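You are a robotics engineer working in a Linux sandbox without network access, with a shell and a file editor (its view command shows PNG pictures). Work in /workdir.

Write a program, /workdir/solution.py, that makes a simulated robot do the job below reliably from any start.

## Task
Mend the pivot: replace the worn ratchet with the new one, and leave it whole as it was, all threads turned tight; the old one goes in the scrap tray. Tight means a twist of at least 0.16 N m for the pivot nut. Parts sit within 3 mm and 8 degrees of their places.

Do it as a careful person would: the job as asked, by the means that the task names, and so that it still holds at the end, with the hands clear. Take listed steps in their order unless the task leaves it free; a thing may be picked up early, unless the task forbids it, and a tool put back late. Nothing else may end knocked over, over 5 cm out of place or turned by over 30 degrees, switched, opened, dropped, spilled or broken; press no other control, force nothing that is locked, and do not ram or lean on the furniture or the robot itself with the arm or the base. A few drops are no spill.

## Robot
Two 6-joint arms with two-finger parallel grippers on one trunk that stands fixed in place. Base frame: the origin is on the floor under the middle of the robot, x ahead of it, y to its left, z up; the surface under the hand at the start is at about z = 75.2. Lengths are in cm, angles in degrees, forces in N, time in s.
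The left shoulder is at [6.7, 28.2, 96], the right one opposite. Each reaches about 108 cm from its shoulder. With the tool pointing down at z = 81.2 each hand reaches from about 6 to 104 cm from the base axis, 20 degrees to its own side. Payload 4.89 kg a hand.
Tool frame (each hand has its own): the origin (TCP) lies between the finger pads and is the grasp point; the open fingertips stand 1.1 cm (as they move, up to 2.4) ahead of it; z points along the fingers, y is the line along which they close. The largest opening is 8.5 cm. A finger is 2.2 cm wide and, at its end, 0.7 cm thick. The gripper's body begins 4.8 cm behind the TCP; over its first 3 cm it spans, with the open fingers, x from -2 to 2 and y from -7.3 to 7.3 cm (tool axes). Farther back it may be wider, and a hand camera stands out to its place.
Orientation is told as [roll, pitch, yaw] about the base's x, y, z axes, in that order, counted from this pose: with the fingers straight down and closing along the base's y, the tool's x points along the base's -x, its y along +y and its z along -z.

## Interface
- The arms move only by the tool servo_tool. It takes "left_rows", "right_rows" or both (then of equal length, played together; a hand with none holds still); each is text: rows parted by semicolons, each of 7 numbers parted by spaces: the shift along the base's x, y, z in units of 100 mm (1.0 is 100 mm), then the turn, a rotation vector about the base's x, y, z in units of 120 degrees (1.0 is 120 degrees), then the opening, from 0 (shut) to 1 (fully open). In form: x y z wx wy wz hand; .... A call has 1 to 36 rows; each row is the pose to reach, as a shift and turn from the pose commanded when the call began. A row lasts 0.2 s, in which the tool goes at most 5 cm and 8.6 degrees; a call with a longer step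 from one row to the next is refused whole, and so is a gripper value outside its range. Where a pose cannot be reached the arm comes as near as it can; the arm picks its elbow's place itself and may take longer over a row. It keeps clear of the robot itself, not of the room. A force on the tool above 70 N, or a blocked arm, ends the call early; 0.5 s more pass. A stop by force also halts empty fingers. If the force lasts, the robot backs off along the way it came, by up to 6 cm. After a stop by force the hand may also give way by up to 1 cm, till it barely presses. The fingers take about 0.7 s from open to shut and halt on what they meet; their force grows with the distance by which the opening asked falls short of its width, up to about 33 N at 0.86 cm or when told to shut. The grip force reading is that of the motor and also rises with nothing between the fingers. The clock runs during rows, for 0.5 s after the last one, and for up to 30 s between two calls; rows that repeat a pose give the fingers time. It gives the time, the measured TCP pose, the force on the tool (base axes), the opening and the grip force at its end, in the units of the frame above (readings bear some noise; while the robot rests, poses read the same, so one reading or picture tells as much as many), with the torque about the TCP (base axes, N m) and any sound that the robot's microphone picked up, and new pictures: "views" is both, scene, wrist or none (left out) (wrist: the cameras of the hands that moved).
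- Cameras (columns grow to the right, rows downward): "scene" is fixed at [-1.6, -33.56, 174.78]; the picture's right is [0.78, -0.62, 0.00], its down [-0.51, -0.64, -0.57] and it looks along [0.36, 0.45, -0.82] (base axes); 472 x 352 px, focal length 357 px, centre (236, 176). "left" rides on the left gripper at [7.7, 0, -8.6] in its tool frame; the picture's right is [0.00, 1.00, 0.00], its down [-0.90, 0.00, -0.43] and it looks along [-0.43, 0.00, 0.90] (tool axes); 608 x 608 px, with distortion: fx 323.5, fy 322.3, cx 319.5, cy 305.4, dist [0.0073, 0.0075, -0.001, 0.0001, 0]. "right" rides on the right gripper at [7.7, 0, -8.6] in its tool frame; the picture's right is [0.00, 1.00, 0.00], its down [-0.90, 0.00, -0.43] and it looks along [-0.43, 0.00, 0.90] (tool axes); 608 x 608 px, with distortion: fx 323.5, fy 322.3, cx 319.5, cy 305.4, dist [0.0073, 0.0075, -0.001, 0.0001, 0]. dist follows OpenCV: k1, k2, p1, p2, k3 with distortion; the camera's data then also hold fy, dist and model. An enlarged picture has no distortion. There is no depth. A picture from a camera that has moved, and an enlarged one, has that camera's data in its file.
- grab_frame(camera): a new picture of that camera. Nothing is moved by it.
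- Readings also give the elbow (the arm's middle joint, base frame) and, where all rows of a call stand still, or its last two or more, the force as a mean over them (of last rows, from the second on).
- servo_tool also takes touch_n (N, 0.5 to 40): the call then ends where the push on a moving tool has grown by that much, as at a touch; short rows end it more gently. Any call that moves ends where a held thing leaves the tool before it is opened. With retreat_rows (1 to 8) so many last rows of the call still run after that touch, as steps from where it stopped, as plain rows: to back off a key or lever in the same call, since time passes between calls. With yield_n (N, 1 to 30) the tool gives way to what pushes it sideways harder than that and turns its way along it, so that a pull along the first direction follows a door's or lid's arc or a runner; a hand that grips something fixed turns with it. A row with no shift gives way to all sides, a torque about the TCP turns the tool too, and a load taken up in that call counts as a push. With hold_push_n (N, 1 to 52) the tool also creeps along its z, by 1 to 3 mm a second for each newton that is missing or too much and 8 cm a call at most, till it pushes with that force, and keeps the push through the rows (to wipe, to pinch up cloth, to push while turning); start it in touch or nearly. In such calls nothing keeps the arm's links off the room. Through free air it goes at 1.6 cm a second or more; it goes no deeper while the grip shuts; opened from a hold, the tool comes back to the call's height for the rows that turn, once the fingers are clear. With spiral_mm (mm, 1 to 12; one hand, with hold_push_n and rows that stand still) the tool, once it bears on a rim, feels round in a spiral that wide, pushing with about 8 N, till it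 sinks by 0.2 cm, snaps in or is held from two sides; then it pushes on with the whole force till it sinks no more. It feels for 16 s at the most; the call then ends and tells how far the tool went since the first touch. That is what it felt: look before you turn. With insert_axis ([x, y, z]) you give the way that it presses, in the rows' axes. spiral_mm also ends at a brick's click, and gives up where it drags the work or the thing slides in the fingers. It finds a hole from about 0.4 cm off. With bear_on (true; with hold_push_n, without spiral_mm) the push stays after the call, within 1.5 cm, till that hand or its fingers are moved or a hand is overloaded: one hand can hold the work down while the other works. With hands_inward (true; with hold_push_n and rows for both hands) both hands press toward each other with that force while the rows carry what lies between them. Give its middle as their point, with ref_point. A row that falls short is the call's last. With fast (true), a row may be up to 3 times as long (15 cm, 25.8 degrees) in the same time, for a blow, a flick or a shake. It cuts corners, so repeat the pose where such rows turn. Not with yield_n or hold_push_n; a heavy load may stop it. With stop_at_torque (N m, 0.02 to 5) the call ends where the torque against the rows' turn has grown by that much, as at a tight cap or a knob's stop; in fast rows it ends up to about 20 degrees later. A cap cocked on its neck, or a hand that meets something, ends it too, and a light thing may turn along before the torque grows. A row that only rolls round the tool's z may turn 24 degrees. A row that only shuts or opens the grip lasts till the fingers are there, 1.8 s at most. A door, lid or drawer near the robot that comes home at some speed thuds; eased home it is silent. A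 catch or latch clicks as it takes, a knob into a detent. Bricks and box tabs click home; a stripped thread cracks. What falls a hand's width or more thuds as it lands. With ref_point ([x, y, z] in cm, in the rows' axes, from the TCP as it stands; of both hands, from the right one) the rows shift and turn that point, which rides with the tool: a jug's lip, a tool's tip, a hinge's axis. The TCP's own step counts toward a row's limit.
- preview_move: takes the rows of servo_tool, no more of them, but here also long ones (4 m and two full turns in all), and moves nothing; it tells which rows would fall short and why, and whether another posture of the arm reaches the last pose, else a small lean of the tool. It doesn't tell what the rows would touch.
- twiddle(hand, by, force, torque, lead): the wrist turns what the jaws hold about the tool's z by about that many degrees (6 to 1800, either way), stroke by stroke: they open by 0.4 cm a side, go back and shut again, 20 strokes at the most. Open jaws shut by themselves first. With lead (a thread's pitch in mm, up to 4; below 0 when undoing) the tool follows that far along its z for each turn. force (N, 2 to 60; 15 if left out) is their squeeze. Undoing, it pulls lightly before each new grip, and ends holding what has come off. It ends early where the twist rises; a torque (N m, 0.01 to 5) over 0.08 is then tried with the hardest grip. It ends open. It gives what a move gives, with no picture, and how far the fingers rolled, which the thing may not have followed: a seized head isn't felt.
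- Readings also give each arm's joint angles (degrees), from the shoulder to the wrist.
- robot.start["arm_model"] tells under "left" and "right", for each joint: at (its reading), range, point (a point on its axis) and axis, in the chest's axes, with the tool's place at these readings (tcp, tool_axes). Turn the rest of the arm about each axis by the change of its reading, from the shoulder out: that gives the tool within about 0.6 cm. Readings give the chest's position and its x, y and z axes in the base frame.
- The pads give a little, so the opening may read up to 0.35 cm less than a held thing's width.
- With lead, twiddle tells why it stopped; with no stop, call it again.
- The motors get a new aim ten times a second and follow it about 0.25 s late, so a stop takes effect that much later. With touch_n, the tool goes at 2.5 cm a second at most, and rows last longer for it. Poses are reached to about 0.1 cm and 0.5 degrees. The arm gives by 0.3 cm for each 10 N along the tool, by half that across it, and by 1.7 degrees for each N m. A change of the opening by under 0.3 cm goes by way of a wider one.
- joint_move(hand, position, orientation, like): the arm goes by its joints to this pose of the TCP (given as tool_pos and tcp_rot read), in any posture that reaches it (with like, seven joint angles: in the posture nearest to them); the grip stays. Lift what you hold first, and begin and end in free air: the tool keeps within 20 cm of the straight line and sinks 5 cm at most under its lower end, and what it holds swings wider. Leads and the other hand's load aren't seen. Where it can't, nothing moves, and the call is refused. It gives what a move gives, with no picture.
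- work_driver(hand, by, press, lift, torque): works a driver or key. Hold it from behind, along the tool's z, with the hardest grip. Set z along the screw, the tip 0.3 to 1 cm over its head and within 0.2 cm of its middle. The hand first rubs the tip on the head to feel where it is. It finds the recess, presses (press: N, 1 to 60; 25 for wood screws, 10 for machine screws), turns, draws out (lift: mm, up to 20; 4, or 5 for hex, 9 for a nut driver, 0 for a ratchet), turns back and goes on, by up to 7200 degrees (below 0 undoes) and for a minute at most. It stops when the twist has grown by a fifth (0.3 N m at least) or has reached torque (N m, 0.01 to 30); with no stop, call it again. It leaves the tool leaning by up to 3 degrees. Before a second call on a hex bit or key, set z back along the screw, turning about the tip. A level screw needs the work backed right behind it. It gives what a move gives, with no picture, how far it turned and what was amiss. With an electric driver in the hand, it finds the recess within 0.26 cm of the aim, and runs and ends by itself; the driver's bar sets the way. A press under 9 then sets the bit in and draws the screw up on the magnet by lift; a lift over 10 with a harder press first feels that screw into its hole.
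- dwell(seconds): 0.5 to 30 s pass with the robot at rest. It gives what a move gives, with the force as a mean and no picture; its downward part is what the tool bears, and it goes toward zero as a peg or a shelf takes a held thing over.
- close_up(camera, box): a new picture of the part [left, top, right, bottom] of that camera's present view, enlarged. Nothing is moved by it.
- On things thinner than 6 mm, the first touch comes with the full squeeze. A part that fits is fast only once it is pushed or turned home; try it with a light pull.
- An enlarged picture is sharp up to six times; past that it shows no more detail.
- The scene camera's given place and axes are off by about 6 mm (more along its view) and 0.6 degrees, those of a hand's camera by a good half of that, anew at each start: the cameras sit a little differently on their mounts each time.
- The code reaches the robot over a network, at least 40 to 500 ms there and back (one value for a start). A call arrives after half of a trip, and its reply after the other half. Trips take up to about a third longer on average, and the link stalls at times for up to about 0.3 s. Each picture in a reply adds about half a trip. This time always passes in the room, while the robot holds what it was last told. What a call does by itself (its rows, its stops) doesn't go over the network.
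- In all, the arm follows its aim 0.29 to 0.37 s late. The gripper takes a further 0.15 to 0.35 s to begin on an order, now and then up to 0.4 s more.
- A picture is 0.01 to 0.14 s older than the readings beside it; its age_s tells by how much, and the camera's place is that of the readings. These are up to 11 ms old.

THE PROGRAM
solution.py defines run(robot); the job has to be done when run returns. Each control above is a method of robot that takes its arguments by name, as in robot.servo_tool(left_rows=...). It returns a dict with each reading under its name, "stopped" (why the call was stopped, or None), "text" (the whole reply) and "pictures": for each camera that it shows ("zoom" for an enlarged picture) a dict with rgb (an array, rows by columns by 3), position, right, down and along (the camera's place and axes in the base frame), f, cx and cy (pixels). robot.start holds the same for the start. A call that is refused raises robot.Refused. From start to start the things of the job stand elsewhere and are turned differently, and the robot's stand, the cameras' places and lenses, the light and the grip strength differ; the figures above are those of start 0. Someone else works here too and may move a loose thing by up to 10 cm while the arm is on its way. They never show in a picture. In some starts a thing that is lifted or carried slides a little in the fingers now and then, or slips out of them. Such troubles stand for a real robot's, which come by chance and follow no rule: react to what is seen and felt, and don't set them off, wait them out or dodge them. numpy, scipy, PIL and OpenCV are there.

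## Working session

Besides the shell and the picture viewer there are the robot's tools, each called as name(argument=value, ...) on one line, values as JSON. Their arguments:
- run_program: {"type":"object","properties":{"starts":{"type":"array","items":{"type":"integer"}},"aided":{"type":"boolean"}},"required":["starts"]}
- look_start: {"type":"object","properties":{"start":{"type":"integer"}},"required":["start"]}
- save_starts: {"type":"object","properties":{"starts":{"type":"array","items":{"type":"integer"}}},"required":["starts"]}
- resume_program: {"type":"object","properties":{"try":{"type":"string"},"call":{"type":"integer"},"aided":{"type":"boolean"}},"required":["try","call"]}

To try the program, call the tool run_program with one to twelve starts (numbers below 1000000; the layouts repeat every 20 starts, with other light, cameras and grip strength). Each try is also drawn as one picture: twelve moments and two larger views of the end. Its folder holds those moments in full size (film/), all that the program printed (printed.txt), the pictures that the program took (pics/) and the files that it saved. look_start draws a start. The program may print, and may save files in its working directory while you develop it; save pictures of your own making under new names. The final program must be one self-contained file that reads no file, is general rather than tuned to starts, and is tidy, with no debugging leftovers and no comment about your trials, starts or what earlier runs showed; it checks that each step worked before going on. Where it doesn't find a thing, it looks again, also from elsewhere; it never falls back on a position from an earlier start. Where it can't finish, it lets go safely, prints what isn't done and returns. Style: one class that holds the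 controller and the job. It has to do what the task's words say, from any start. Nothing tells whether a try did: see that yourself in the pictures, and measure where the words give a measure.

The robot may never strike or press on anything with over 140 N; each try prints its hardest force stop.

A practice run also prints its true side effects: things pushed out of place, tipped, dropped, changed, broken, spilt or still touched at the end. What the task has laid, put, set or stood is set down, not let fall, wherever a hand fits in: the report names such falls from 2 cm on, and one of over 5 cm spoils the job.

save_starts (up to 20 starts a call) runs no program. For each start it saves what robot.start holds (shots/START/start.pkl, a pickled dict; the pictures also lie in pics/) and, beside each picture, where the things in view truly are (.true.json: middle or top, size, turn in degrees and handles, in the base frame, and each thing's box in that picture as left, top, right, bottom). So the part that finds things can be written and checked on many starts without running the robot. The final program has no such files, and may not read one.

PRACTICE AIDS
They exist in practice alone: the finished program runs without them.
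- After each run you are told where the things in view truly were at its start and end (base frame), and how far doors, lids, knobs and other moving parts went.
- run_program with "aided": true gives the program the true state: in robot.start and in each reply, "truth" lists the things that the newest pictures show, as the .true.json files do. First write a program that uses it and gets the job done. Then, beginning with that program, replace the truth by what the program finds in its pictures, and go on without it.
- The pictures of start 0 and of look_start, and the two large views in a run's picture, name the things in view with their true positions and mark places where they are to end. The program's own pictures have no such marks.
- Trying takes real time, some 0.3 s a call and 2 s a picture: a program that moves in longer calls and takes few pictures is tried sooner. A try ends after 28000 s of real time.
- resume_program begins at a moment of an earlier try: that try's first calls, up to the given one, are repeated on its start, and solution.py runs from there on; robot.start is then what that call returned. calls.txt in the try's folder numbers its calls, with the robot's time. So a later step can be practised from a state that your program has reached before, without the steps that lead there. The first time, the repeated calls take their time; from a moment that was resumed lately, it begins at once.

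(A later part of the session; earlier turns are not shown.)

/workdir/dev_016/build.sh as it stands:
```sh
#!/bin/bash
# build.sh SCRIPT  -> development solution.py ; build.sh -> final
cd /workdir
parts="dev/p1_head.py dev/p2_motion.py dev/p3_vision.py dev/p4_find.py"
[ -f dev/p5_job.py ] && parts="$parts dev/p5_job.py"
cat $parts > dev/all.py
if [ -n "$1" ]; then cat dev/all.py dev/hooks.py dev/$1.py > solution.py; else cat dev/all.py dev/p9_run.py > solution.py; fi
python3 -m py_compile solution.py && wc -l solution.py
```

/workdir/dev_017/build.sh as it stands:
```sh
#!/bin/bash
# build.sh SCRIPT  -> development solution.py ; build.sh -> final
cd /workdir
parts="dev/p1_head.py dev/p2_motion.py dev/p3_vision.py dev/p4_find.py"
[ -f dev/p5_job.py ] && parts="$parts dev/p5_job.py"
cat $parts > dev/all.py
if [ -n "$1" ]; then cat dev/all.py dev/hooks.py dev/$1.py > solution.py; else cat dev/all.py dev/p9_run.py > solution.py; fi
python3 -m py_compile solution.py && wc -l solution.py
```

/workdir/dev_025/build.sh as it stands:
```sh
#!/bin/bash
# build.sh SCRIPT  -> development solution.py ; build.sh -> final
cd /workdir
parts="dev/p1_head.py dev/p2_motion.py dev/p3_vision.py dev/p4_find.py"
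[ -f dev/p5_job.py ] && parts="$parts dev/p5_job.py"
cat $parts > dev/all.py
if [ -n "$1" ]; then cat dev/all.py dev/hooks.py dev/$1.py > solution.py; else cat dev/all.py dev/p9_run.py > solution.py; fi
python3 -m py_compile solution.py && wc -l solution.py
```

run_program(starts=[20,21,22,23,24,25,26,27,28,29,30,31], aided=false)

```text
start 20: the program ran to its end; ended at 795 s after 367 calls; force stops 0; side effects: none; picture: runs/026_start20/film.png
truly, at the start (base frame, cm): new ratchet middle [26.0, -14.0, 76.9], turned -90.0 degrees; visor carrier middle [42.9, 5.7, 104.7], turned -90.0 degrees; pivot cover middle [42.9, 4.4, 105.4], turned -90.0 degrees; pawl middle [42.9, 1.4, 103.6], turned -90.0 degrees; pivot nut middle [42.9, 4.5, 106.3], turned -90.0 degrees; worn ratchet middle [42.9, 4.4, 103.4], turned -90.0 degrees; scrap tray top [27.1, 19.8, 76.2], turned -90.0 degrees; green helmet middle [43.2, 4.2, 91.9], turned -90.0 degrees; pivot leaflet middle [69.5, 4.0, 89.0], turned -90.0 degrees
truly, at the end (base frame, cm): new ratchet middle [42.9, 4.4, 103.4], turned 12.0 degrees; visor carrier middle [42.9, 5.6, 104.7], turned -90.0 degrees; pivot cover middle [43.0, 4.3, 105.4], turned -89.0 degrees; pawl middle [42.9, 1.3, 103.6], turned -90.0 degrees; pivot nut middle [42.9, 4.4, 106.3], turned 72.0 degrees; worn ratchet middle [26.9, 19.6, 76.5], turned -179.0 degrees; scrap tray top [27.1, 19.8, 76.2], turned -90.0 degrees; divider middle [41.5, -39.7, 78.8], turned 0.0 degrees; green helmet middle [43.2, 4.2, 91.9], turned -90.0 degrees; green cloth middle [30.7, 38.4, 76.9]; pink cloth middle [46.1, 36.2, 76.4]
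Trying again: the pivot nut does not go on the stud.
Trying again: the fingers did not close on the pivot nut.
Done: the new ratchet is in, the nut is tight, and the worn ratchet is in the tray.

start 21: the program ran to its end; ended at 703 s after 307 calls; force stops 0; side effects: none; picture: runs/026_start21/film.png
truly, at the start (base frame, cm): new ratchet middle [31.0, -19.0, 76.9], turned -90.0 degrees; visor carrier middle [47.9, 0.6, 104.7], turned -90.0 degrees; pivot cover middle [47.9, -0.6, 105.4], turned -90.0 degrees; pawl middle [47.9, -3.6, 103.6], turned -90.0 degrees; pivot nut middle [47.9, -0.5, 106.3], turned -90.0 degrees; worn ratchet middle [47.9, -0.6, 103.4], turned -90.0 degrees; scrap tray top [32.1, 14.8, 76.2], turned -90.0 degrees; green helmet middle [48.2, -0.8, 91.9], turned -90.0 degrees
truly, at the end (base frame, cm): new ratchet middle [47.9, -1.4, 103.4], turned -2.0 degrees; damper ring middle [48.0, -1.5, 104.0], turned -92.0 degrees; visor carrier middle [48.1, -0.2, 104.8], turned -92.0 degrees; pivot cover middle [48.0, -1.6, 105.4], turned -97.0 degrees; pawl middle [47.9, -4.4, 103.4], turned -92.0 degrees; pivot nut middle [48.0, -1.6, 106.3], turned 85.0 degrees; worn ratchet middle [32.0, 14.9, 76.5], turned -180.0 degrees; scrap tray top [32.1, 14.8, 76.2], turned -90.0 degrees; green cloth middle [35.8, 33.4, 76.9]; green helmet middle [48.2, -0.8, 91.9], turned -92.0 degrees; divider middle [46.5, -44.7, 78.8], turned 0.0 degrees
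Done: the new ratchet is in, the nut is tight, and the worn ratchet is in the tray.

start 22: the program ran to its end; ended at 686 s after 310 calls; force stops 0; side effects: none; picture: runs/026_start22/film.png
truly, at the start (base frame, cm): new ratchet middle [31.0, -29.0, 76.9], turned -90.0 degrees; visor carrier middle [47.9, -9.4, 104.7], turned -90.0 degrees; pivot cover middle [47.9, -10.6, 105.4], turned -90.0 degrees; pawl middle [47.9, -13.6, 103.6], turned -90.0 degrees; pivot nut middle [47.9, -10.5, 106.3], turned -90.0 degrees; worn ratchet middle [47.9, -10.6, 103.4], turned -90.0 degrees; scrap tray top [32.1, 4.8, 76.2], turned -90.0 degrees; green helmet middle [48.2, -10.8, 91.9], turned -90.0 degrees
truly, at the end (base frame, cm): new ratchet middle [48.1, -10.7, 103.4], turned -105.0 degrees; damper ring middle [48.2, -10.7, 104.0], turned -84.0 degrees; visor carrier middle [48.2, -9.6, 104.7], turned -91.0 degrees; pivot cover middle [48.2, -10.8, 105.3], turned -86.0 degrees; pawl middle [48.1, -13.8, 103.5], turned -90.0 degrees; pivot nut middle [48.2, -10.8, 106.2], turned 175.0 degrees; worn ratchet middle [32.0, 4.8, 76.5], turned -176.0 degrees; scrap tray top [32.1, 4.8, 76.2], turned -90.0 degrees; green helmet middle [48.2, -10.8, 91.8], turned -90.0 degrees; green cloth middle [35.8, 23.4, 76.9]
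Done: the new ratchet is in, the nut is tight, and the worn ratchet is in the tray.

start 23: the program ran to its end; ended at 719 s after 339 calls; force stops 0; side effects: none; picture: runs/026_start23/film.png
truly, at the start (base frame, cm): new ratchet middle [26.0, -19.0, 76.9], turned -90.0 degrees; visor carrier middle [42.9, 0.6, 104.7], turned -90.0 degrees; pivot cover middle [42.9, -0.6, 105.4], turned -90.0 degrees; pawl middle [42.9, -3.6, 103.6], turned -90.0 degrees; pivot nut middle [42.9, -0.5, 106.3], turned -90.0 degrees; worn ratchet middle [42.9, -0.6, 103.4], turned -90.0 degrees; scrap tray top [27.1, 14.8, 76.2], turned -90.0 degrees; green helmet middle [43.2, -0.8, 91.9], turned -90.0 degrees
truly, at the end (base frame, cm): new ratchet middle [42.9, -0.7, 103.4], turned 1.0 degrees; visor carrier middle [42.9, 0.6, 104.7], turned -89.0 degrees; pivot cover middle [42.9, -0.7, 105.4], turned -88.0 degrees; pawl middle [42.9, -3.7, 103.6], turned -90.0 degrees; pivot nut middle [42.8, 0.3, 106.9], turned 161.0 degrees; worn ratchet middle [26.9, 14.7, 76.5], turned -180.0 degrees; scrap tray top [27.1, 14.8, 76.2], turned -90.0 degrees; green helmet middle [43.2, -0.8, 91.9], turned -90.0 degrees; green cloth middle [30.8, 33.4, 76.9]; divider middle [41.5, -44.7, 78.8], turned 0.0 degrees; pink cloth middle [46.1, 31.2, 76.4]
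Trying again: the pivot nut sticks.
Trying again: the fingers did not close on the nut.
Trying again: the pivot nut does not show on the stud.
Trying again: a finger met something beside the pivot nut.
Trying again: a finger met something beside the pivot nut.
Trying again: a finger met something beside the pivot nut.
Trying again: a finger met something beside the pivot nut.
Not done (the pivot nut is not where it was): put on the nut and turn it tight.

start 24: the program ran to its end; ended at 779 s after 333 calls; force stops 0; side effects: none; picture: runs/026_start24/film.png
truly, at the start (base frame, cm): new ratchet middle [31.0, -14.0, 76.9], turned -90.0 degrees; visor carrier middle [47.9, 5.7, 104.7], turned -90.0 degrees; pivot cover middle [47.9, 4.4, 105.4], turned -90.0 degrees; pawl middle [47.9, 1.4, 103.6], turned -90.0 degrees; pivot nut middle [47.9, 4.5, 106.3], turned -90.0 degrees; worn ratchet middle [47.9, 4.4, 103.4], turned -90.0 degrees; scrap tray top [32.1, 19.8, 76.2], turned -90.0 degrees; green helmet middle [48.2, 4.2, 91.9], turned -90.0 degrees
truly, at the end (base frame, cm): new ratchet middle [48.0, 4.4, 103.4], turned 3.0 degrees; visor carrier middle [48.0, 5.7, 104.6], turned -87.0 degrees; pivot cover middle [48.1, 4.4, 105.3], turned -84.0 degrees; pawl middle [48.2, 1.4, 103.5], turned -86.0 degrees; pivot nut middle [48.0, 4.5, 106.2], turned -136.0 degrees; worn ratchet middle [31.8, 19.9, 76.5], turned -177.0 degrees; scrap tray top [32.1, 19.8, 76.2], turned -90.0 degrees; divider middle [46.5, -39.7, 78.8], turned 0.0 degrees; green cloth middle [35.7, 38.4, 76.9]; green helmet middle [48.2, 4.3, 91.8], turned -86.0 degrees
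Trying again: stopped in row 16 (right hand): the held thing left the tool; the commanded pose is now the measured one.
Trying again: the damper ring is not where it was.
Trying again: a finger met something beside the pivot nut.
Done: the new ratchet is in, the nut is tight, and the worn ratchet is in the tray.

start 25: the program ran to its end; ended at 716 s after 306 calls; force stops 0; side effects: none; picture: runs/026_start25/film.png
truly, at the start (base frame, cm): new ratchet middle [31.0, -19.0, 76.9], turned -90.0 degrees; visor carrier middle [47.9, 0.6, 104.7], turned -90.0 degrees; pivot cover middle [47.9, -0.6, 105.4], turned -90.0 degrees; pawl middle [47.9, -3.6, 103.6], turned -90.0 degrees; pivot nut middle [47.9, -0.5, 106.3], turned -90.0 degrees; worn ratchet middle [47.9, -0.6, 103.4], turned -90.0 degrees; scrap tray top [32.1, 14.8, 76.2], turned -90.0 degrees; green helmet middle [48.2, -0.8, 91.9], turned -90.0 degrees
truly, at the end (base frame, cm): new ratchet middle [48.0, -0.8, 103.4], turned 0.0 degrees; damper ring middle [48.1, -0.8, 104.0], turned -90.0 degrees; visor carrier middle [48.1, 0.5, 104.7], turned -91.0 degrees; pivot cover middle [48.1, -0.8, 105.4], turned -89.0 degrees; pawl middle [47.9, -3.7, 103.5], turned -91.0 degrees; pivot nut middle [48.1, -0.7, 106.3], turned 85.0 degrees; worn ratchet middle [31.9, 14.8, 76.5], turned -163.0 degrees; scrap tray top [32.1, 14.8, 76.2], turned -90.0 degrees; green cloth middle [35.8, 33.4, 76.9]; green helmet middle [48.2, -0.8, 91.9], turned -91.0 degrees; divider middle [46.5, -44.7, 78.8], turned 0.0 degrees
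Done: the new ratchet is in, the nut is tight, and the worn ratchet is in the tray.

start 26: the program ran to its end; ended at 844 s after 370 calls; force stops 0; side effects: none; picture: runs/026_start26/film.png
truly, at the start (base frame, cm): new ratchet middle [31.0, -29.0, 76.9], turned -90.0 degrees; visor carrier middle [47.9, -9.3, 104.7], turned -90.0 degrees; pivot cover middle [47.9, -10.6, 105.4], turned -90.0 degrees; pawl middle [47.9, -13.6, 103.6], turned -90.0 degrees; pivot nut middle [47.9, -10.5, 106.3], turned -90.0 degrees; worn ratchet middle [47.9, -10.6, 103.4], turned -90.0 degrees; scrap tray top [32.1, 4.8, 76.2], turned -90.0 degrees; green helmet middle [48.2, -10.8, 91.9], turned -90.0 degrees; divider middle [46.5, -54.7, 78.8], turned 0.0 degrees
truly, at the end (base frame, cm): new ratchet middle [48.0, -10.6, 103.4], turned -104.0 degrees; damper ring middle [48.1, -10.7, 104.0], turned -44.0 degrees; visor carrier middle [48.1, -9.4, 104.6], turned -89.0 degrees; pivot cover middle [48.2, -10.6, 105.4], turned -89.0 degrees; pawl middle [48.1, -13.6, 103.5], turned -89.0 degrees; pivot nut middle [48.2, -10.6, 106.2], turned 180.0 degrees; worn ratchet middle [32.0, 4.8, 76.5], turned -179.0 degrees; scrap tray top [32.1, 4.8, 76.2], turned -90.0 degrees; green helmet middle [48.2, -10.8, 91.8], turned -89.0 degrees; green cloth middle [35.8, 23.4, 76.9]
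Trying again: stopped in row 11 (right hand): the held thing left the tool; the commanded pose is now the measured one.
Trying again: the damper ring is not where it was.
Trying again: the damper ring has turned in the fingers.
Trying again: stopped in row 2 (right hand): the held thing left the tool; the commanded pose is now the measured one.
Done: the new ratchet is in, the nut is tight, and the worn ratchet is in the tray.

start 27: the program ran to its end; ended at 717 s after 324 calls; force stops 0; side effects: none; picture: runs/026_start27/film.png
truly, at the start (base frame, cm): new ratchet middle [26.0, -19.0, 76.9], turned -90.0 degrees; visor carrier middle [42.9, 0.6, 104.7], turned -90.0 degrees; pivot cover middle [42.9, -0.6, 105.4], turned -90.0 degrees; pawl middle [42.9, -3.6, 103.6], turned -90.0 degrees; pivot nut middle [42.9, -0.5, 106.3], turned -90.0 degrees; worn ratchet middle [42.9, -0.6, 103.4], turned -90.0 degrees; scrap tray top [27.1, 14.8, 76.2], turned -90.0 degrees; green helmet middle [43.2, -0.8, 91.9], turned -90.0 degrees
truly, at the end (base frame, cm): new ratchet middle [42.9, -0.6, 103.4], turned 0.0 degrees; visor carrier middle [43.0, 0.6, 104.7], turned -90.0 degrees; pivot cover middle [43.0, -0.6, 105.4], turned -90.0 degrees; pawl middle [43.0, -3.6, 103.6], turned -90.0 degrees; pivot nut middle [43.0, -0.6, 106.3], turned 76.0 degrees; worn ratchet middle [27.0, 14.8, 76.5], turned -180.0 degrees; scrap tray top [27.1, 14.8, 76.2], turned -90.0 degrees; green helmet middle [43.2, -0.8, 91.8], turned -90.0 degrees; green cloth middle [30.8, 33.4, 76.9]; divider middle [41.5, -44.7, 78.8], turned 0.0 degrees; pink cloth middle [46.1, 31.2, 76.4]
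Done: the new ratchet is in, the nut is tight, and the worn ratchet is in the tray.

start 28: the program ran to its end; ended at 699 s after 307 calls; force stops 0; side effects: none; picture: runs/026_start28/film.png
truly, at the start (base frame, cm): new ratchet middle [31.0, -14.0, 76.9], turned -90.0 degrees; visor carrier middle [47.9, 5.6, 104.7], turned -90.0 degrees; pivot cover middle [47.9, 4.4, 105.4], turned -90.0 degrees; pawl middle [47.9, 1.4, 103.6], turned -90.0 degrees; pivot nut middle [47.9, 4.5, 106.3], turned -90.0 degrees; worn ratchet middle [47.9, 4.4, 103.4], turned -90.0 degrees; scrap tray top [32.1, 19.8, 76.2], turned -90.0 degrees; green helmet middle [48.2, 4.2, 91.9], turned -90.0 degrees
truly, at the end (base frame, cm): new ratchet middle [47.9, 4.4, 103.4], turned 1.0 degrees; visor carrier middle [48.0, 5.7, 104.7], turned -90.0 degrees; pivot cover middle [48.0, 4.4, 105.4], turned -78.0 degrees; pawl middle [47.9, 1.4, 103.6], turned -89.0 degrees; pivot nut middle [48.0, 4.4, 106.3], turned 84.0 degrees; worn ratchet middle [31.9, 19.9, 76.5], turned -167.0 degrees; scrap tray top [32.1, 19.8, 76.2], turned -90.0 degrees; green cloth middle [35.8, 38.4, 76.9]; divider middle [46.5, -39.7, 78.8], turned 0.0 degrees; green helmet middle [48.2, 4.2, 91.9], turned -89.0 degrees
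Done: the new ratchet is in, the nut is tight, and the worn ratchet is in the tray.

start 29: the program ran to its end; ended at 668 s after 304 calls; force stops 0; side effects: none; picture: runs/026_start29/film.png
truly, at the start (base frame, cm): new ratchet middle [31.0, -19.0, 76.9], turned -90.0 degrees; visor carrier middle [47.9, 0.7, 104.7], turned -90.0 degrees; pivot cover middle [47.9, -0.6, 105.4], turned -90.0 degrees; pawl middle [47.9, -3.6, 103.6], turned -90.0 degrees; pivot nut middle [47.9, -0.5, 106.3], turned -90.0 degrees; worn ratchet middle [47.9, -0.6, 103.4], turned -90.0 degrees; scrap tray top [32.1, 14.8, 76.2], turned -90.0 degrees; green helmet middle [48.2, -0.8, 91.9], turned -90.0 degrees
truly, at the end (base frame, cm): new ratchet middle [47.9, -0.6, 103.4], turned 0.0 degrees; visor carrier middle [48.0, 0.6, 104.7], turned -90.0 degrees; pivot cover middle [48.0, -0.7, 105.4], turned -90.0 degrees; pawl middle [47.9, -3.7, 103.6], turned -90.0 degrees; pivot nut middle [47.9, -0.6, 106.3], turned 82.0 degrees; worn ratchet middle [31.9, 14.5, 76.5], turned -180.0 degrees; scrap tray top [32.1, 14.8, 76.2], turned -90.0 degrees; green cloth middle [35.8, 33.4, 76.9]; green helmet middle [48.2, -0.8, 91.9], turned -90.0 degrees; divider middle [46.5, -44.7, 78.8], turned 0.0 degrees
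Done: the new ratchet is in, the nut is tight, and the worn ratchet is in the tray.

start 30: the program ran to its end; ended at 666 s after 304 calls; force stops 0; side effects: none; picture: runs/026_start30/film.png
truly, at the start (base frame, cm): new ratchet middle [31.0, -14.0, 76.9], turned -90.0 degrees; visor carrier middle [47.9, 5.6, 104.7], turned -90.0 degrees; pivot cover middle [47.9, 4.4, 105.4], turned -90.0 degrees; pawl middle [47.9, 1.4, 103.6], turned -90.0 degrees; pivot nut middle [47.9, 4.5, 106.3], turned -90.0 degrees; worn ratchet middle [47.9, 4.4, 103.4], turned -90.0 degrees; scrap tray top [32.1, 19.8, 76.2], turned -90.0 degrees
truly, at the end (base frame, cm): new ratchet middle [47.9, 4.3, 103.4], turned -104.0 degrees; visor carrier middle [48.0, 5.6, 104.7], turned -89.0 degrees; pivot cover middle [48.1, 4.4, 105.4], turned -77.0 degrees; pawl middle [48.0, 1.4, 103.5], turned -89.0 degrees; pivot nut middle [48.0, 4.4, 106.3], turned 94.0 degrees; worn ratchet middle [32.0, 19.7, 76.5], turned -177.0 degrees; scrap tray top [32.1, 19.8, 76.2], turned -90.0 degrees; green cloth middle [35.8, 38.4, 76.9]; divider middle [46.5, -39.7, 78.8], turned 0.0 degrees; green helmet middle [48.2, 4.2, 91.8], turned -89.0 degrees
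Done: the new ratchet is in, the nut is tight, and the worn ratchet is in the tray.

start 31: the program ran to its end; ended at 694 s after 307 calls; force stops 0; side effects: none; picture: runs/026_start31/film.png
truly, at the start (base frame, cm): new ratchet middle [31.0, -19.0, 76.9], turned -90.0 degrees; visor carrier middle [47.9, 0.6, 104.7], turned -90.0 degrees; pivot cover middle [47.9, -0.6, 105.4], turned -90.0 degrees; pawl middle [47.9, -3.6, 103.6], turned -90.0 degrees; pivot nut middle [47.9, -0.5, 106.3], turned -90.0 degrees; worn ratchet middle [47.9, -0.6, 103.4], turned -90.0 degrees; scrap tray top [32.1, 14.8, 76.2], turned -90.0 degrees; green helmet middle [48.2, -0.8, 91.9], turned -90.0 degrees
truly, at the end (base frame, cm): new ratchet middle [47.9, -0.7, 103.4], turned 5.0 degrees; damper ring middle [48.0, -0.7, 104.0], turned -79.0 degrees; visor carrier middle [48.0, 0.6, 104.7], turned -86.0 degrees; pivot cover middle [48.1, -0.7, 105.3], turned -80.0 degrees; pawl middle [48.1, -3.7, 103.5], turned -86.0 degrees; pivot nut middle [48.0, -0.7, 106.2], turned 77.0 degrees; worn ratchet middle [32.0, 14.7, 76.5], turned -173.0 degrees; scrap tray top [32.1, 14.8, 76.2], turned -90.0 degrees; green cloth middle [35.8, 33.4, 76.9]; green helmet middle [48.2, -0.7, 91.8], turned -86.0 degrees; divider middle [46.5, -44.7, 78.8], turned 0.0 degrees
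Done: the new ratchet is in, the nut is tight, and the worn ratchet is in the tray.
```

```bash
cd /workdir; cp solution.py dev/final_026.py; ls runs/026_start23 runs/026_start23/pics | head -150 | tr '\n' ' '; echo; cat runs/026_start23/printed.txt; tail -90 runs/026_start23/calls.txt | cut -c1-260
```

```text
runs/026_start23: calls.txt film film.png pics printed.txt solution.py  runs/026_start23/pics: 000_left.json 000_left.png 000_right.json 000_right.png 000_scene.json 000_scene.png 003_right.json 003_right.png 004_zoom.json 004_zoom.png 008_zoom.json 008_zoom.png 011_zoom.json 011_zoom.png 013_zoom.json 013_zoom.png 015_zoom.json 015_zoom.png 018_zoom.json 018_zoom.png 020_zoom.json 020_zoom.png 022_zoom.json 022_zoom.png 032_zoom.json 032_zoom.png 035_zoom.json 035_zoom.png 037_zoom.json 037_zoom.png 039_zoom.json 039_zoom.png 042_zoom.json 042_zoom.png 044_zoom.json 044_zoom.png 046_zoom.json 046_zoom.png 053_right.json 053_right.png 054_zoom.json 054_zoom.png 057_right.json 057_right.png 059_zoom.json 059_zoom.png 113_zoom.json 113_zoom.png 116_right.json 116_right.png 119_zoom.json 119_zoom.png 132_zoom.json 132_zoom.png 135_right.json 135_right.png 137_zoom.json 137_zoom.png 150_zoom.json 150_zoom.png 154_right.json 154_right.png 156_zoom.json 156_zoom.png 169_zoom.json 169_zoom.png 173_left.json 173_left.png 175_zoom.json 175_zoom.png 188_zoom.json 188_zoom.png 191_left.json 191_left.png 194_zoom.json 194_zoom.png 198_zoom.json 198_zoom.png 200_zoom.json 200_zoom.png 208_zoom.json 208_zoom.png 215_zoom.json 215_zoom.png 217_zoom.json 217_zoom.png 220_zoom.json 220_zoom.png 222_zoom.json 222_zoom.png 230_zoom.json 230_zoom.png 238_zoom.json 238_zoom.png 240_zoom.json 240_zoom.png 243_zoom.json 243_zoom.png 245_zoom.json 245_zoom.png 253_zoom.json 253_zoom.png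 259_zoom.json 259_zoom.png 261_zoom.json 261_zoom.png 264_zoom.json 264_zoom.png 267_zoom.json 267_zoom.png 274_zoom.json 274_zoom.png 280_zoom.json 280_zoom.png 283_zoom.json 283_zoom.png 286_zoom.json 286_zoom.png 288_zoom.json 288_zoom.png 295_zoom.json 295_zoom.png 304_zoom.json 304_zoom.png 306_zoom.json 306_zoom.png 317_zoom.json 317_zoom.png 320_zoom.json 320_zoom.png 322_right.json 322_right.png 323_zoom.json 323_zoom.png 325_zoom.json 325_zoom.png 328_zoom.json 328_zoom.png 330_zoom.json 330_zoom.png 337_right.json 
Trying again: the pivot nut sticks.
Trying again: the fingers did not close on the nut.
Trying again: the pivot nut does not show on the stud.
Trying again: a finger met something beside the pivot nut.
Trying again: a finger met something beside the pivot nut.
Trying again: a finger met something beside the pivot nut.
Trying again: a finger met something beside the pivot nut.
Not done (the pivot nut is not where it was): put on the nut and turn it tight.
250 538.0 s servo_tool
251 543.6 s servo_tool
252 544.5 s servo_tool
253 544.6 s close_up
254 546.1 s servo_tool
255 548.4 s servo_tool
256 549.7 s servo_tool
257 551.0 s servo_tool
258 552.7 s servo_tool
259 553.6 s servo_tool
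260 555.1 s servo_tool
261 555.2 s close_up
262 556.3 s servo_tool
263 556.4 s close_up
264 558.1 s servo_tool
265 560.4 s servo_tool
266 562.1 s servo_tool
267 563.0 s servo_tool
268 564.5 s servo_tool
269 566.0 s servo_tool
270 571.7 s servo_tool
271 573.0 s servo_tool
272 574.1 s servo_tool
273 576.8 s servo_tool
274 576.9 s close_up
275 577.9 s servo_tool
276 578.0 s close_up
277 580.3 s servo_tool
278 580.4 s grab_frame
279 581.1 s close_up
280 585.2 s servo_tool
281 585.3 s close_up
282 588.3 s servo_tool
283 598.6 s servo_tool
284 598.7 s close_up
285 602.8 s servo_tool
286 602.9 s close_up
287 605.0 s servo_tool
288 606.1 s servo_tool
289 608.4 s servo_tool
290 610.7 s servo_tool
291 612.2 s servo_tool
292 612.3 s grab_frame
293 612.9 s close_up
294 613.2 s close_up
295 618.1 s servo_tool
296 618.2 s close_up
297 621.0 s servo_tool
298 630.9 s servo_tool
299 631.0 s close_up
300 634.8 s servo_tool
301 635.0 s close_up
302 636.8 s servo_tool
303 638.8 s servo_tool
304 641.9 s servo_tool
305 643.8 s servo_tool
306 643.9 s grab_frame
307 644.7 s close_up
308 649.2 s servo_tool
309 649.3 s close_up
310 652.2 s servo_tool
311 654.5 s servo_tool
312 654.6 s close_up
313 658.7 s servo_tool
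314 658.8 s close_up
315 660.7 s servo_tool
316 662.5 s servo_tool
317 665.6 s servo_tool
318 667.1 s servo_tool
319 667.2 s grab_frame
320 667.9 s close_up
321 673.0 s servo_tool
322 673.1 s close_up
323 675.9 s servo_tool
324 685.9 s servo_tool
325 686.0 s close_up
326 689.9 s servo_tool
327 690.0 s close_up
328 691.5 s servo_tool
329 694.4 s servo_tool
330 696.0 s servo_tool
331 696.2 s grab_frame
332 696.8 s close_up
333 701.7 s servo_tool
334 701.8 s close_up
335 704.6 s servo_tool
336 714.5 s servo_tool
337 714.6 s close_up
338 717.1 s servo_tool
339 718.8 s servo_tool
```

View /workdir/runs/026_start23/film.png

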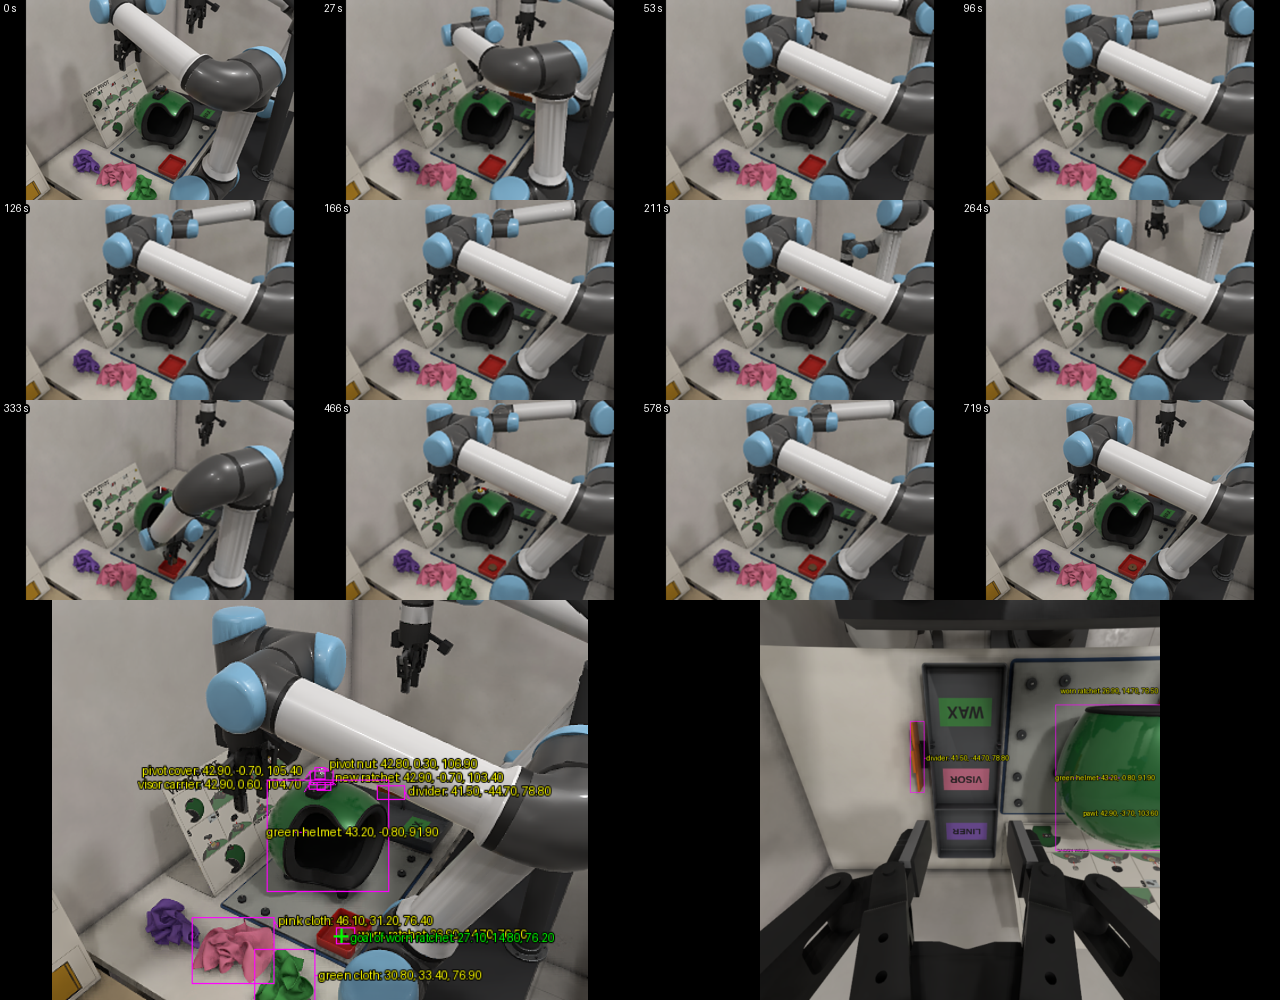

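```bash
cd /workdir; ls runs/026_start23/pics/*.png | tail -32 | xargs -n1 basename | tr '\n' ' '; cat dev/mont.py; sed -n 215,252p runs/026_start23/calls.txt | tr '\n' ';'; python3 - <<'E'
import cv2, glob, numpy as np
fs=sorted(glob.glob('/workdir/runs/026_start23/pics/*.png'))
fs=[f for f in fs if 280<=int(f.split('/')[-1][:3])<=337]
ims=[]
for f in fs:
    im=cv2.resize(cv2.imread(f),(330,330),interpolation=cv2.INTER_AREA); cv2.putText(im,f.split('/')[-1][:8],(5,20),0,.6,(0,255,255),2); ims.append(im)
ims+= [np.zeros_like(ims[0])]*(-len(ims)%5)
cv2.imwrite('/workdir/v/a.png',np.vstack([np.hstack(ims[r:r+5]) for r in range(0,len(ims),5)]))
E
```

```text
286_zoom.png 288_zoom.png 295_zoom.png 304_zoom.png 306_zoom.png 317_zoom.png 320_zoom.png 322_right.png 323_zoom.png 325_zoom.png 328_zoom.png 330_zoom.png 337_right.png 338_zoom.png 339_zoom.png 341_zoom.png 344_zoom.png 346_zoom.png 352_right.png 353_zoom.png 355_zoom.png 358_zoom.png 360_zoom.png 365_right.png 366_zoom.png 368_zoom.png 372_zoom.png 374_zoom.png 378_right.png 379_zoom.png 381_zoom.png 384_zoom.png import sys, cv2, numpy as np, glob, os
# usage: mont.py dir cols size names...
d=sys.argv[1]; cols=int(sys.argv[2]); sz=int(sys.argv[3]); ims=[]
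names=[]
for n in sys.argv[4:]:
    if '*' in n or '?' in n: names+= [os.path.basename(x)[:-4] for x in sorted(glob.glob(d+'/'+n+'.png'))]
    else: names.append(n)
for n in names:
    flip=n.startswith('~'); n=n.lstrip('~')
    i=cv2.imread(d+'/'+n+'.png')
    if i is None: print('missing',n); continue
    i=cv2.resize(i,(sz,sz),interpolation=cv2.INTER_AREA)
    if flip: i=i[::-1,::-1].copy()
    cv2.putText(i,n,(4,16),0,0.5,(0,255,255),1)
    ims.append(i)
while len(ims)%cols: ims.append(np.zeros_like(ims[0]))
cv2.imwrite('/workdir/v/a.png',np.vstack([np.hstack(ims[i:i+cols]) for i in range(0,len(ims),cols)]))
215 474.5 s servo_tool;216 475.8 s servo_tool;217 477.3 s servo_tool;218 478.8 s servo_tool;219 478.9 s close_up;220 480.8 s servo_tool;221 480.9 s close_up;222 485.7 s servo_tool;223 488.0 s servo_tool;224 488.1 s close_up;225 491.8 s servo_tool;226 491.9 s close_up;227 493.8 s servo_tool;228 496.1 s servo_tool;229 498.2 s servo_tool;230 500.3 s servo_tool;231 506.3 s servo_tool;232 507.2 s servo_tool;233 507.2 s close_up;234 508.8 s servo_tool;235 513.4 s servo_tool;236 514.8 s servo_tool;237 516.0 s servo_tool;238 517.5 s servo_tool;239 517.6 s close_up;240 519.5 s servo_tool;241 519.7 s close_up;242 524.2 s servo_tool;243 526.6 s servo_tool;244 526.7 s close_up;245 530.4 s servo_tool;246 530.5 s close_up;247 532.3 s servo_tool;248 534.8 s servo_tool;249 536.1 s servo_tool;250 538.0 s servo_tool;251 543.6 s servo_tool;252 544.5 s servo_tool;
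```

View /workdir/v/a.png

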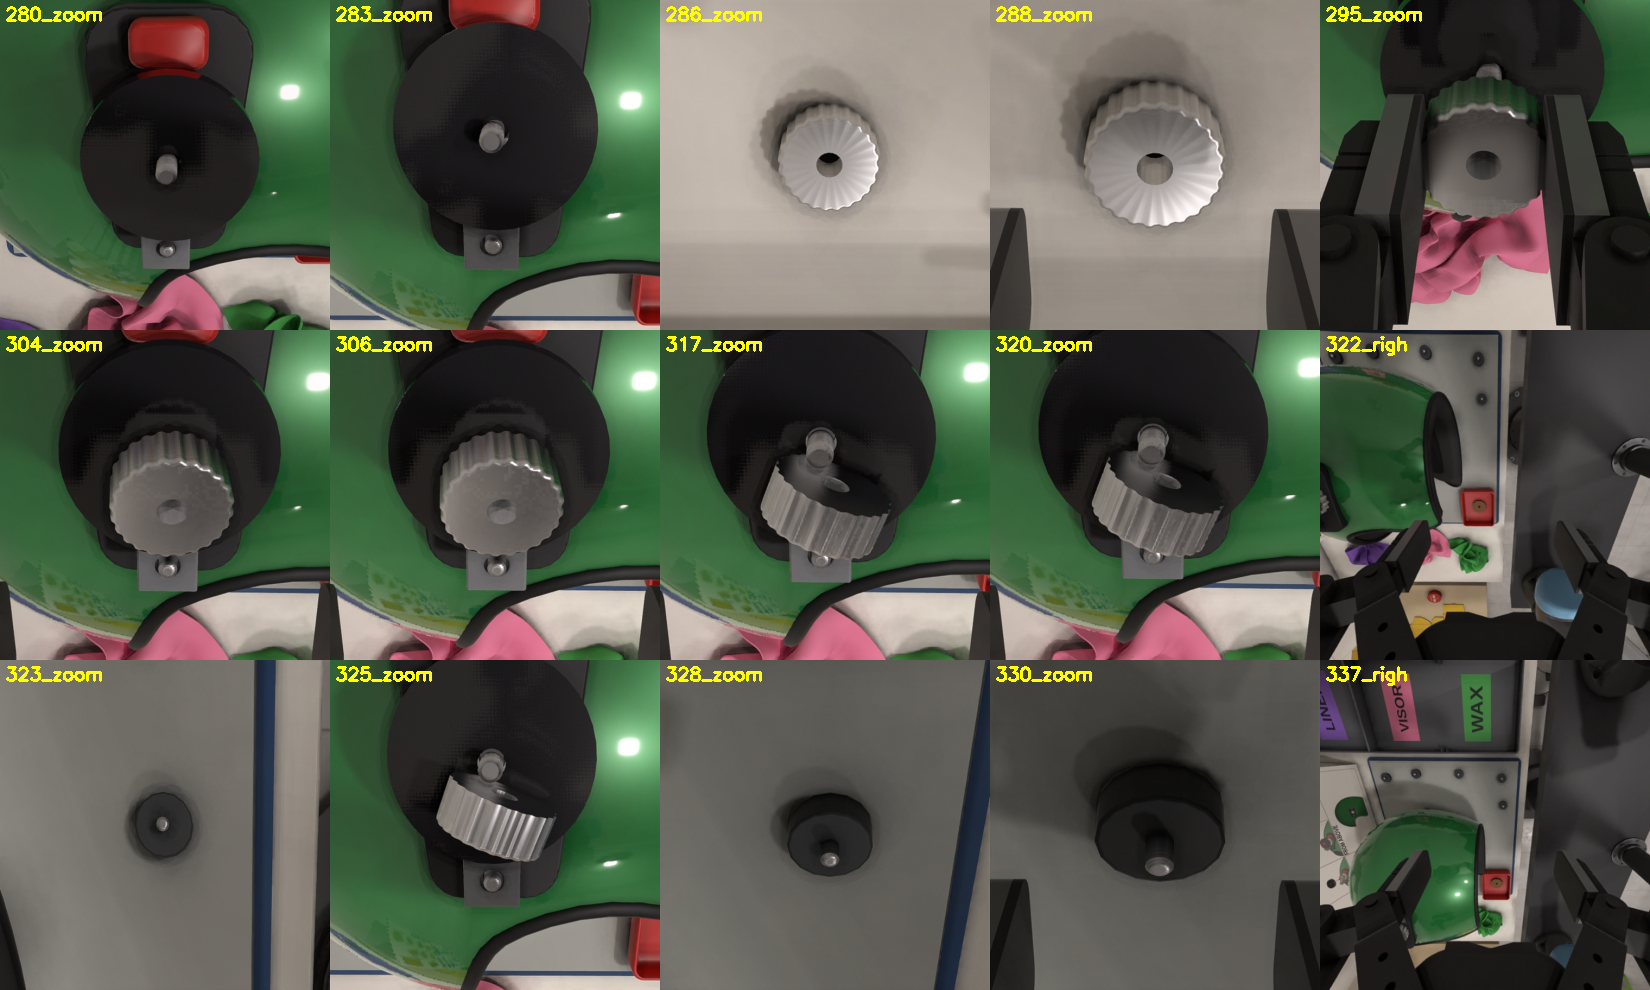

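```bash
cd /workdir; cat dev/s2.py; dev/build.sh s2
```

```text
BUDGET = 900
TRIES = 6
WATCH = False
def script(m):
    whole(m)
    tell(m, names=('green helmet', 'pivot nut', 'pivot cover', 'visor carrier', 'damper ring', 'new ratchet', 'worn ratchet'))
1456 solution.py
```

run_program(starts=[20,23,24], aided=true)

```text
start 20: the program ran to its end; ended at 765 s after 348 calls; force stops 0; side effects: none; picture: runs/027_start20/film.png
truly, at the start (base frame, cm): new ratchet middle [26.0, -14.0, 76.9], turned -90.0 degrees; visor carrier middle [42.9, 5.7, 104.7], turned -90.0 degrees; pivot cover middle [42.9, 4.4, 105.4], turned -90.0 degrees; pawl middle [42.9, 1.4, 103.6], turned -90.0 degrees; pivot nut middle [42.9, 4.5, 106.3], turned -90.0 degrees; worn ratchet middle [42.9, 4.4, 103.4], turned -90.0 degrees; scrap tray top [27.1, 19.8, 76.2], turned -90.0 degrees; green helmet middle [43.2, 4.2, 91.9], turned -90.0 degrees; pivot leaflet middle [69.5, 4.0, 89.0], turned -90.0 degrees
truly, at the end (base frame, cm): new ratchet middle [43.0, 4.2, 103.4], turned -2.0 degrees; visor carrier middle [43.0, 5.4, 104.7], turned -92.0 degrees; pivot cover middle [43.0, 4.1, 105.4], turned -83.0 degrees; pawl middle [42.9, 1.2, 103.5], turned -91.0 degrees; pivot nut middle [43.0, 4.2, 106.3], turned 68.0 degrees; worn ratchet middle [27.0, 19.6, 76.5], turned -179.0 degrees; scrap tray top [27.1, 19.8, 76.2], turned -90.0 degrees; divider middle [41.5, -39.7, 78.8], turned 0.0 degrees; green helmet middle [43.3, 4.1, 91.9], turned -91.0 degrees; green cloth middle [30.7, 38.4, 76.9]; pink cloth middle [46.1, 36.2, 76.4]
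real 1508.9159007072449 clock 764.4 calls 348

start 23: the program ran to its end; ended at 718 s after 335 calls; force stops 0; side effects: helmet green is still touched; picture: runs/027_start23/film.png
truly, at the start (base frame, cm): new ratchet middle [26.0, -19.0, 76.9], turned -90.0 degrees; visor carrier middle [42.9, 0.6, 104.7], turned -90.0 degrees; pivot cover middle [42.9, -0.6, 105.4], turned -90.0 degrees; pawl middle [42.9, -3.6, 103.6], turned -90.0 degrees; pivot nut middle [42.9, -0.5, 106.3], turned -90.0 degrees; worn ratchet middle [42.9, -0.6, 103.4], turned -90.0 degrees; scrap tray top [27.1, 14.8, 76.2], turned -90.0 degrees; green helmet middle [43.2, -0.8, 91.9], turned -90.0 degrees
truly, at the end (base frame, cm): new ratchet middle [42.9, -0.7, 103.4], turned 0.0 degrees; visor carrier middle [43.0, 0.5, 104.7], turned -89.0 degrees; pivot cover middle [42.9, -0.7, 105.4], turned -88.0 degrees; pawl middle [42.9, -3.7, 103.5], turned -89.0 degrees; pivot nut middle [42.9, 0.0, 106.9], turned 124.0 degrees; worn ratchet middle [26.8, 14.6, 76.5], turned -180.0 degrees; scrap tray top [27.1, 14.8, 76.2], turned -90.0 degrees; cloth caddy middle [47.0, -33.2, 77.0], turned -90.0 degrees; cradle board middle [40.0, -1.0, 77.6], turned -90.0 degrees; green helmet middle [43.2, -0.8, 91.9], turned -89.0 degrees; divider middle [41.5, -44.7, 78.8], turned 0.0 degrees; divider stand middle [41.5, -44.7, 76.0], turned -90.0 degrees; scrap tray middle [27.1, 14.8, 77.2], turned -90.0 degrees; pivot leaflet middle [69.5, -1.0, 89.0], turned -90.0 degrees; green cloth middle [30.8, 33.4, 76.9]; pink cloth middle [46.1, 31.2, 76.4]
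EXC RuntimeError('a finger met something beside the pivot nut')
real 1295.6642401218414 clock 717.8 calls 335

start 24: the program ran to its end; ended at 739 s after 318 calls; force stops 0; side effects: none; picture: runs/027_start24/film.png
truly, at the start (base frame, cm): new ratchet middle [31.0, -14.0, 76.9], turned -90.0 degrees; visor carrier middle [47.9, 5.7, 104.7], turned -90.0 degrees; pivot cover middle [47.9, 4.4, 105.4], turned -90.0 degrees; pawl middle [47.9, 1.4, 103.6], turned -90.0 degrees; pivot nut middle [47.9, 4.5, 106.3], turned -90.0 degrees; worn ratchet middle [47.9, 4.4, 103.4], turned -90.0 degrees; scrap tray top [32.1, 19.8, 76.2], turned -90.0 degrees; green helmet middle [48.2, 4.2, 91.9], turned -90.0 degrees
truly, at the end (base frame, cm): new ratchet middle [47.9, 4.3, 103.4], turned 2.0 degrees; visor carrier middle [48.0, 5.4, 104.7], turned -90.0 degrees; pivot cover middle [48.0, 4.2, 105.4], turned -90.0 degrees; pawl middle [48.0, 1.2, 103.5], turned -89.0 degrees; pivot nut middle [48.0, 4.2, 106.3], turned 85.0 degrees; worn ratchet middle [31.8, 19.9, 76.5], turned -179.0 degrees; scrap tray top [32.1, 19.8, 76.2], turned -90.0 degrees; green cloth middle [35.7, 38.4, 76.9]; divider middle [46.5, -39.7, 78.8], turned 0.0 degrees; green helmet middle [48.2, 4.2, 91.9], turned -89.0 degrees
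real 1462.7440693378448 clock 738.1 calls 318
```

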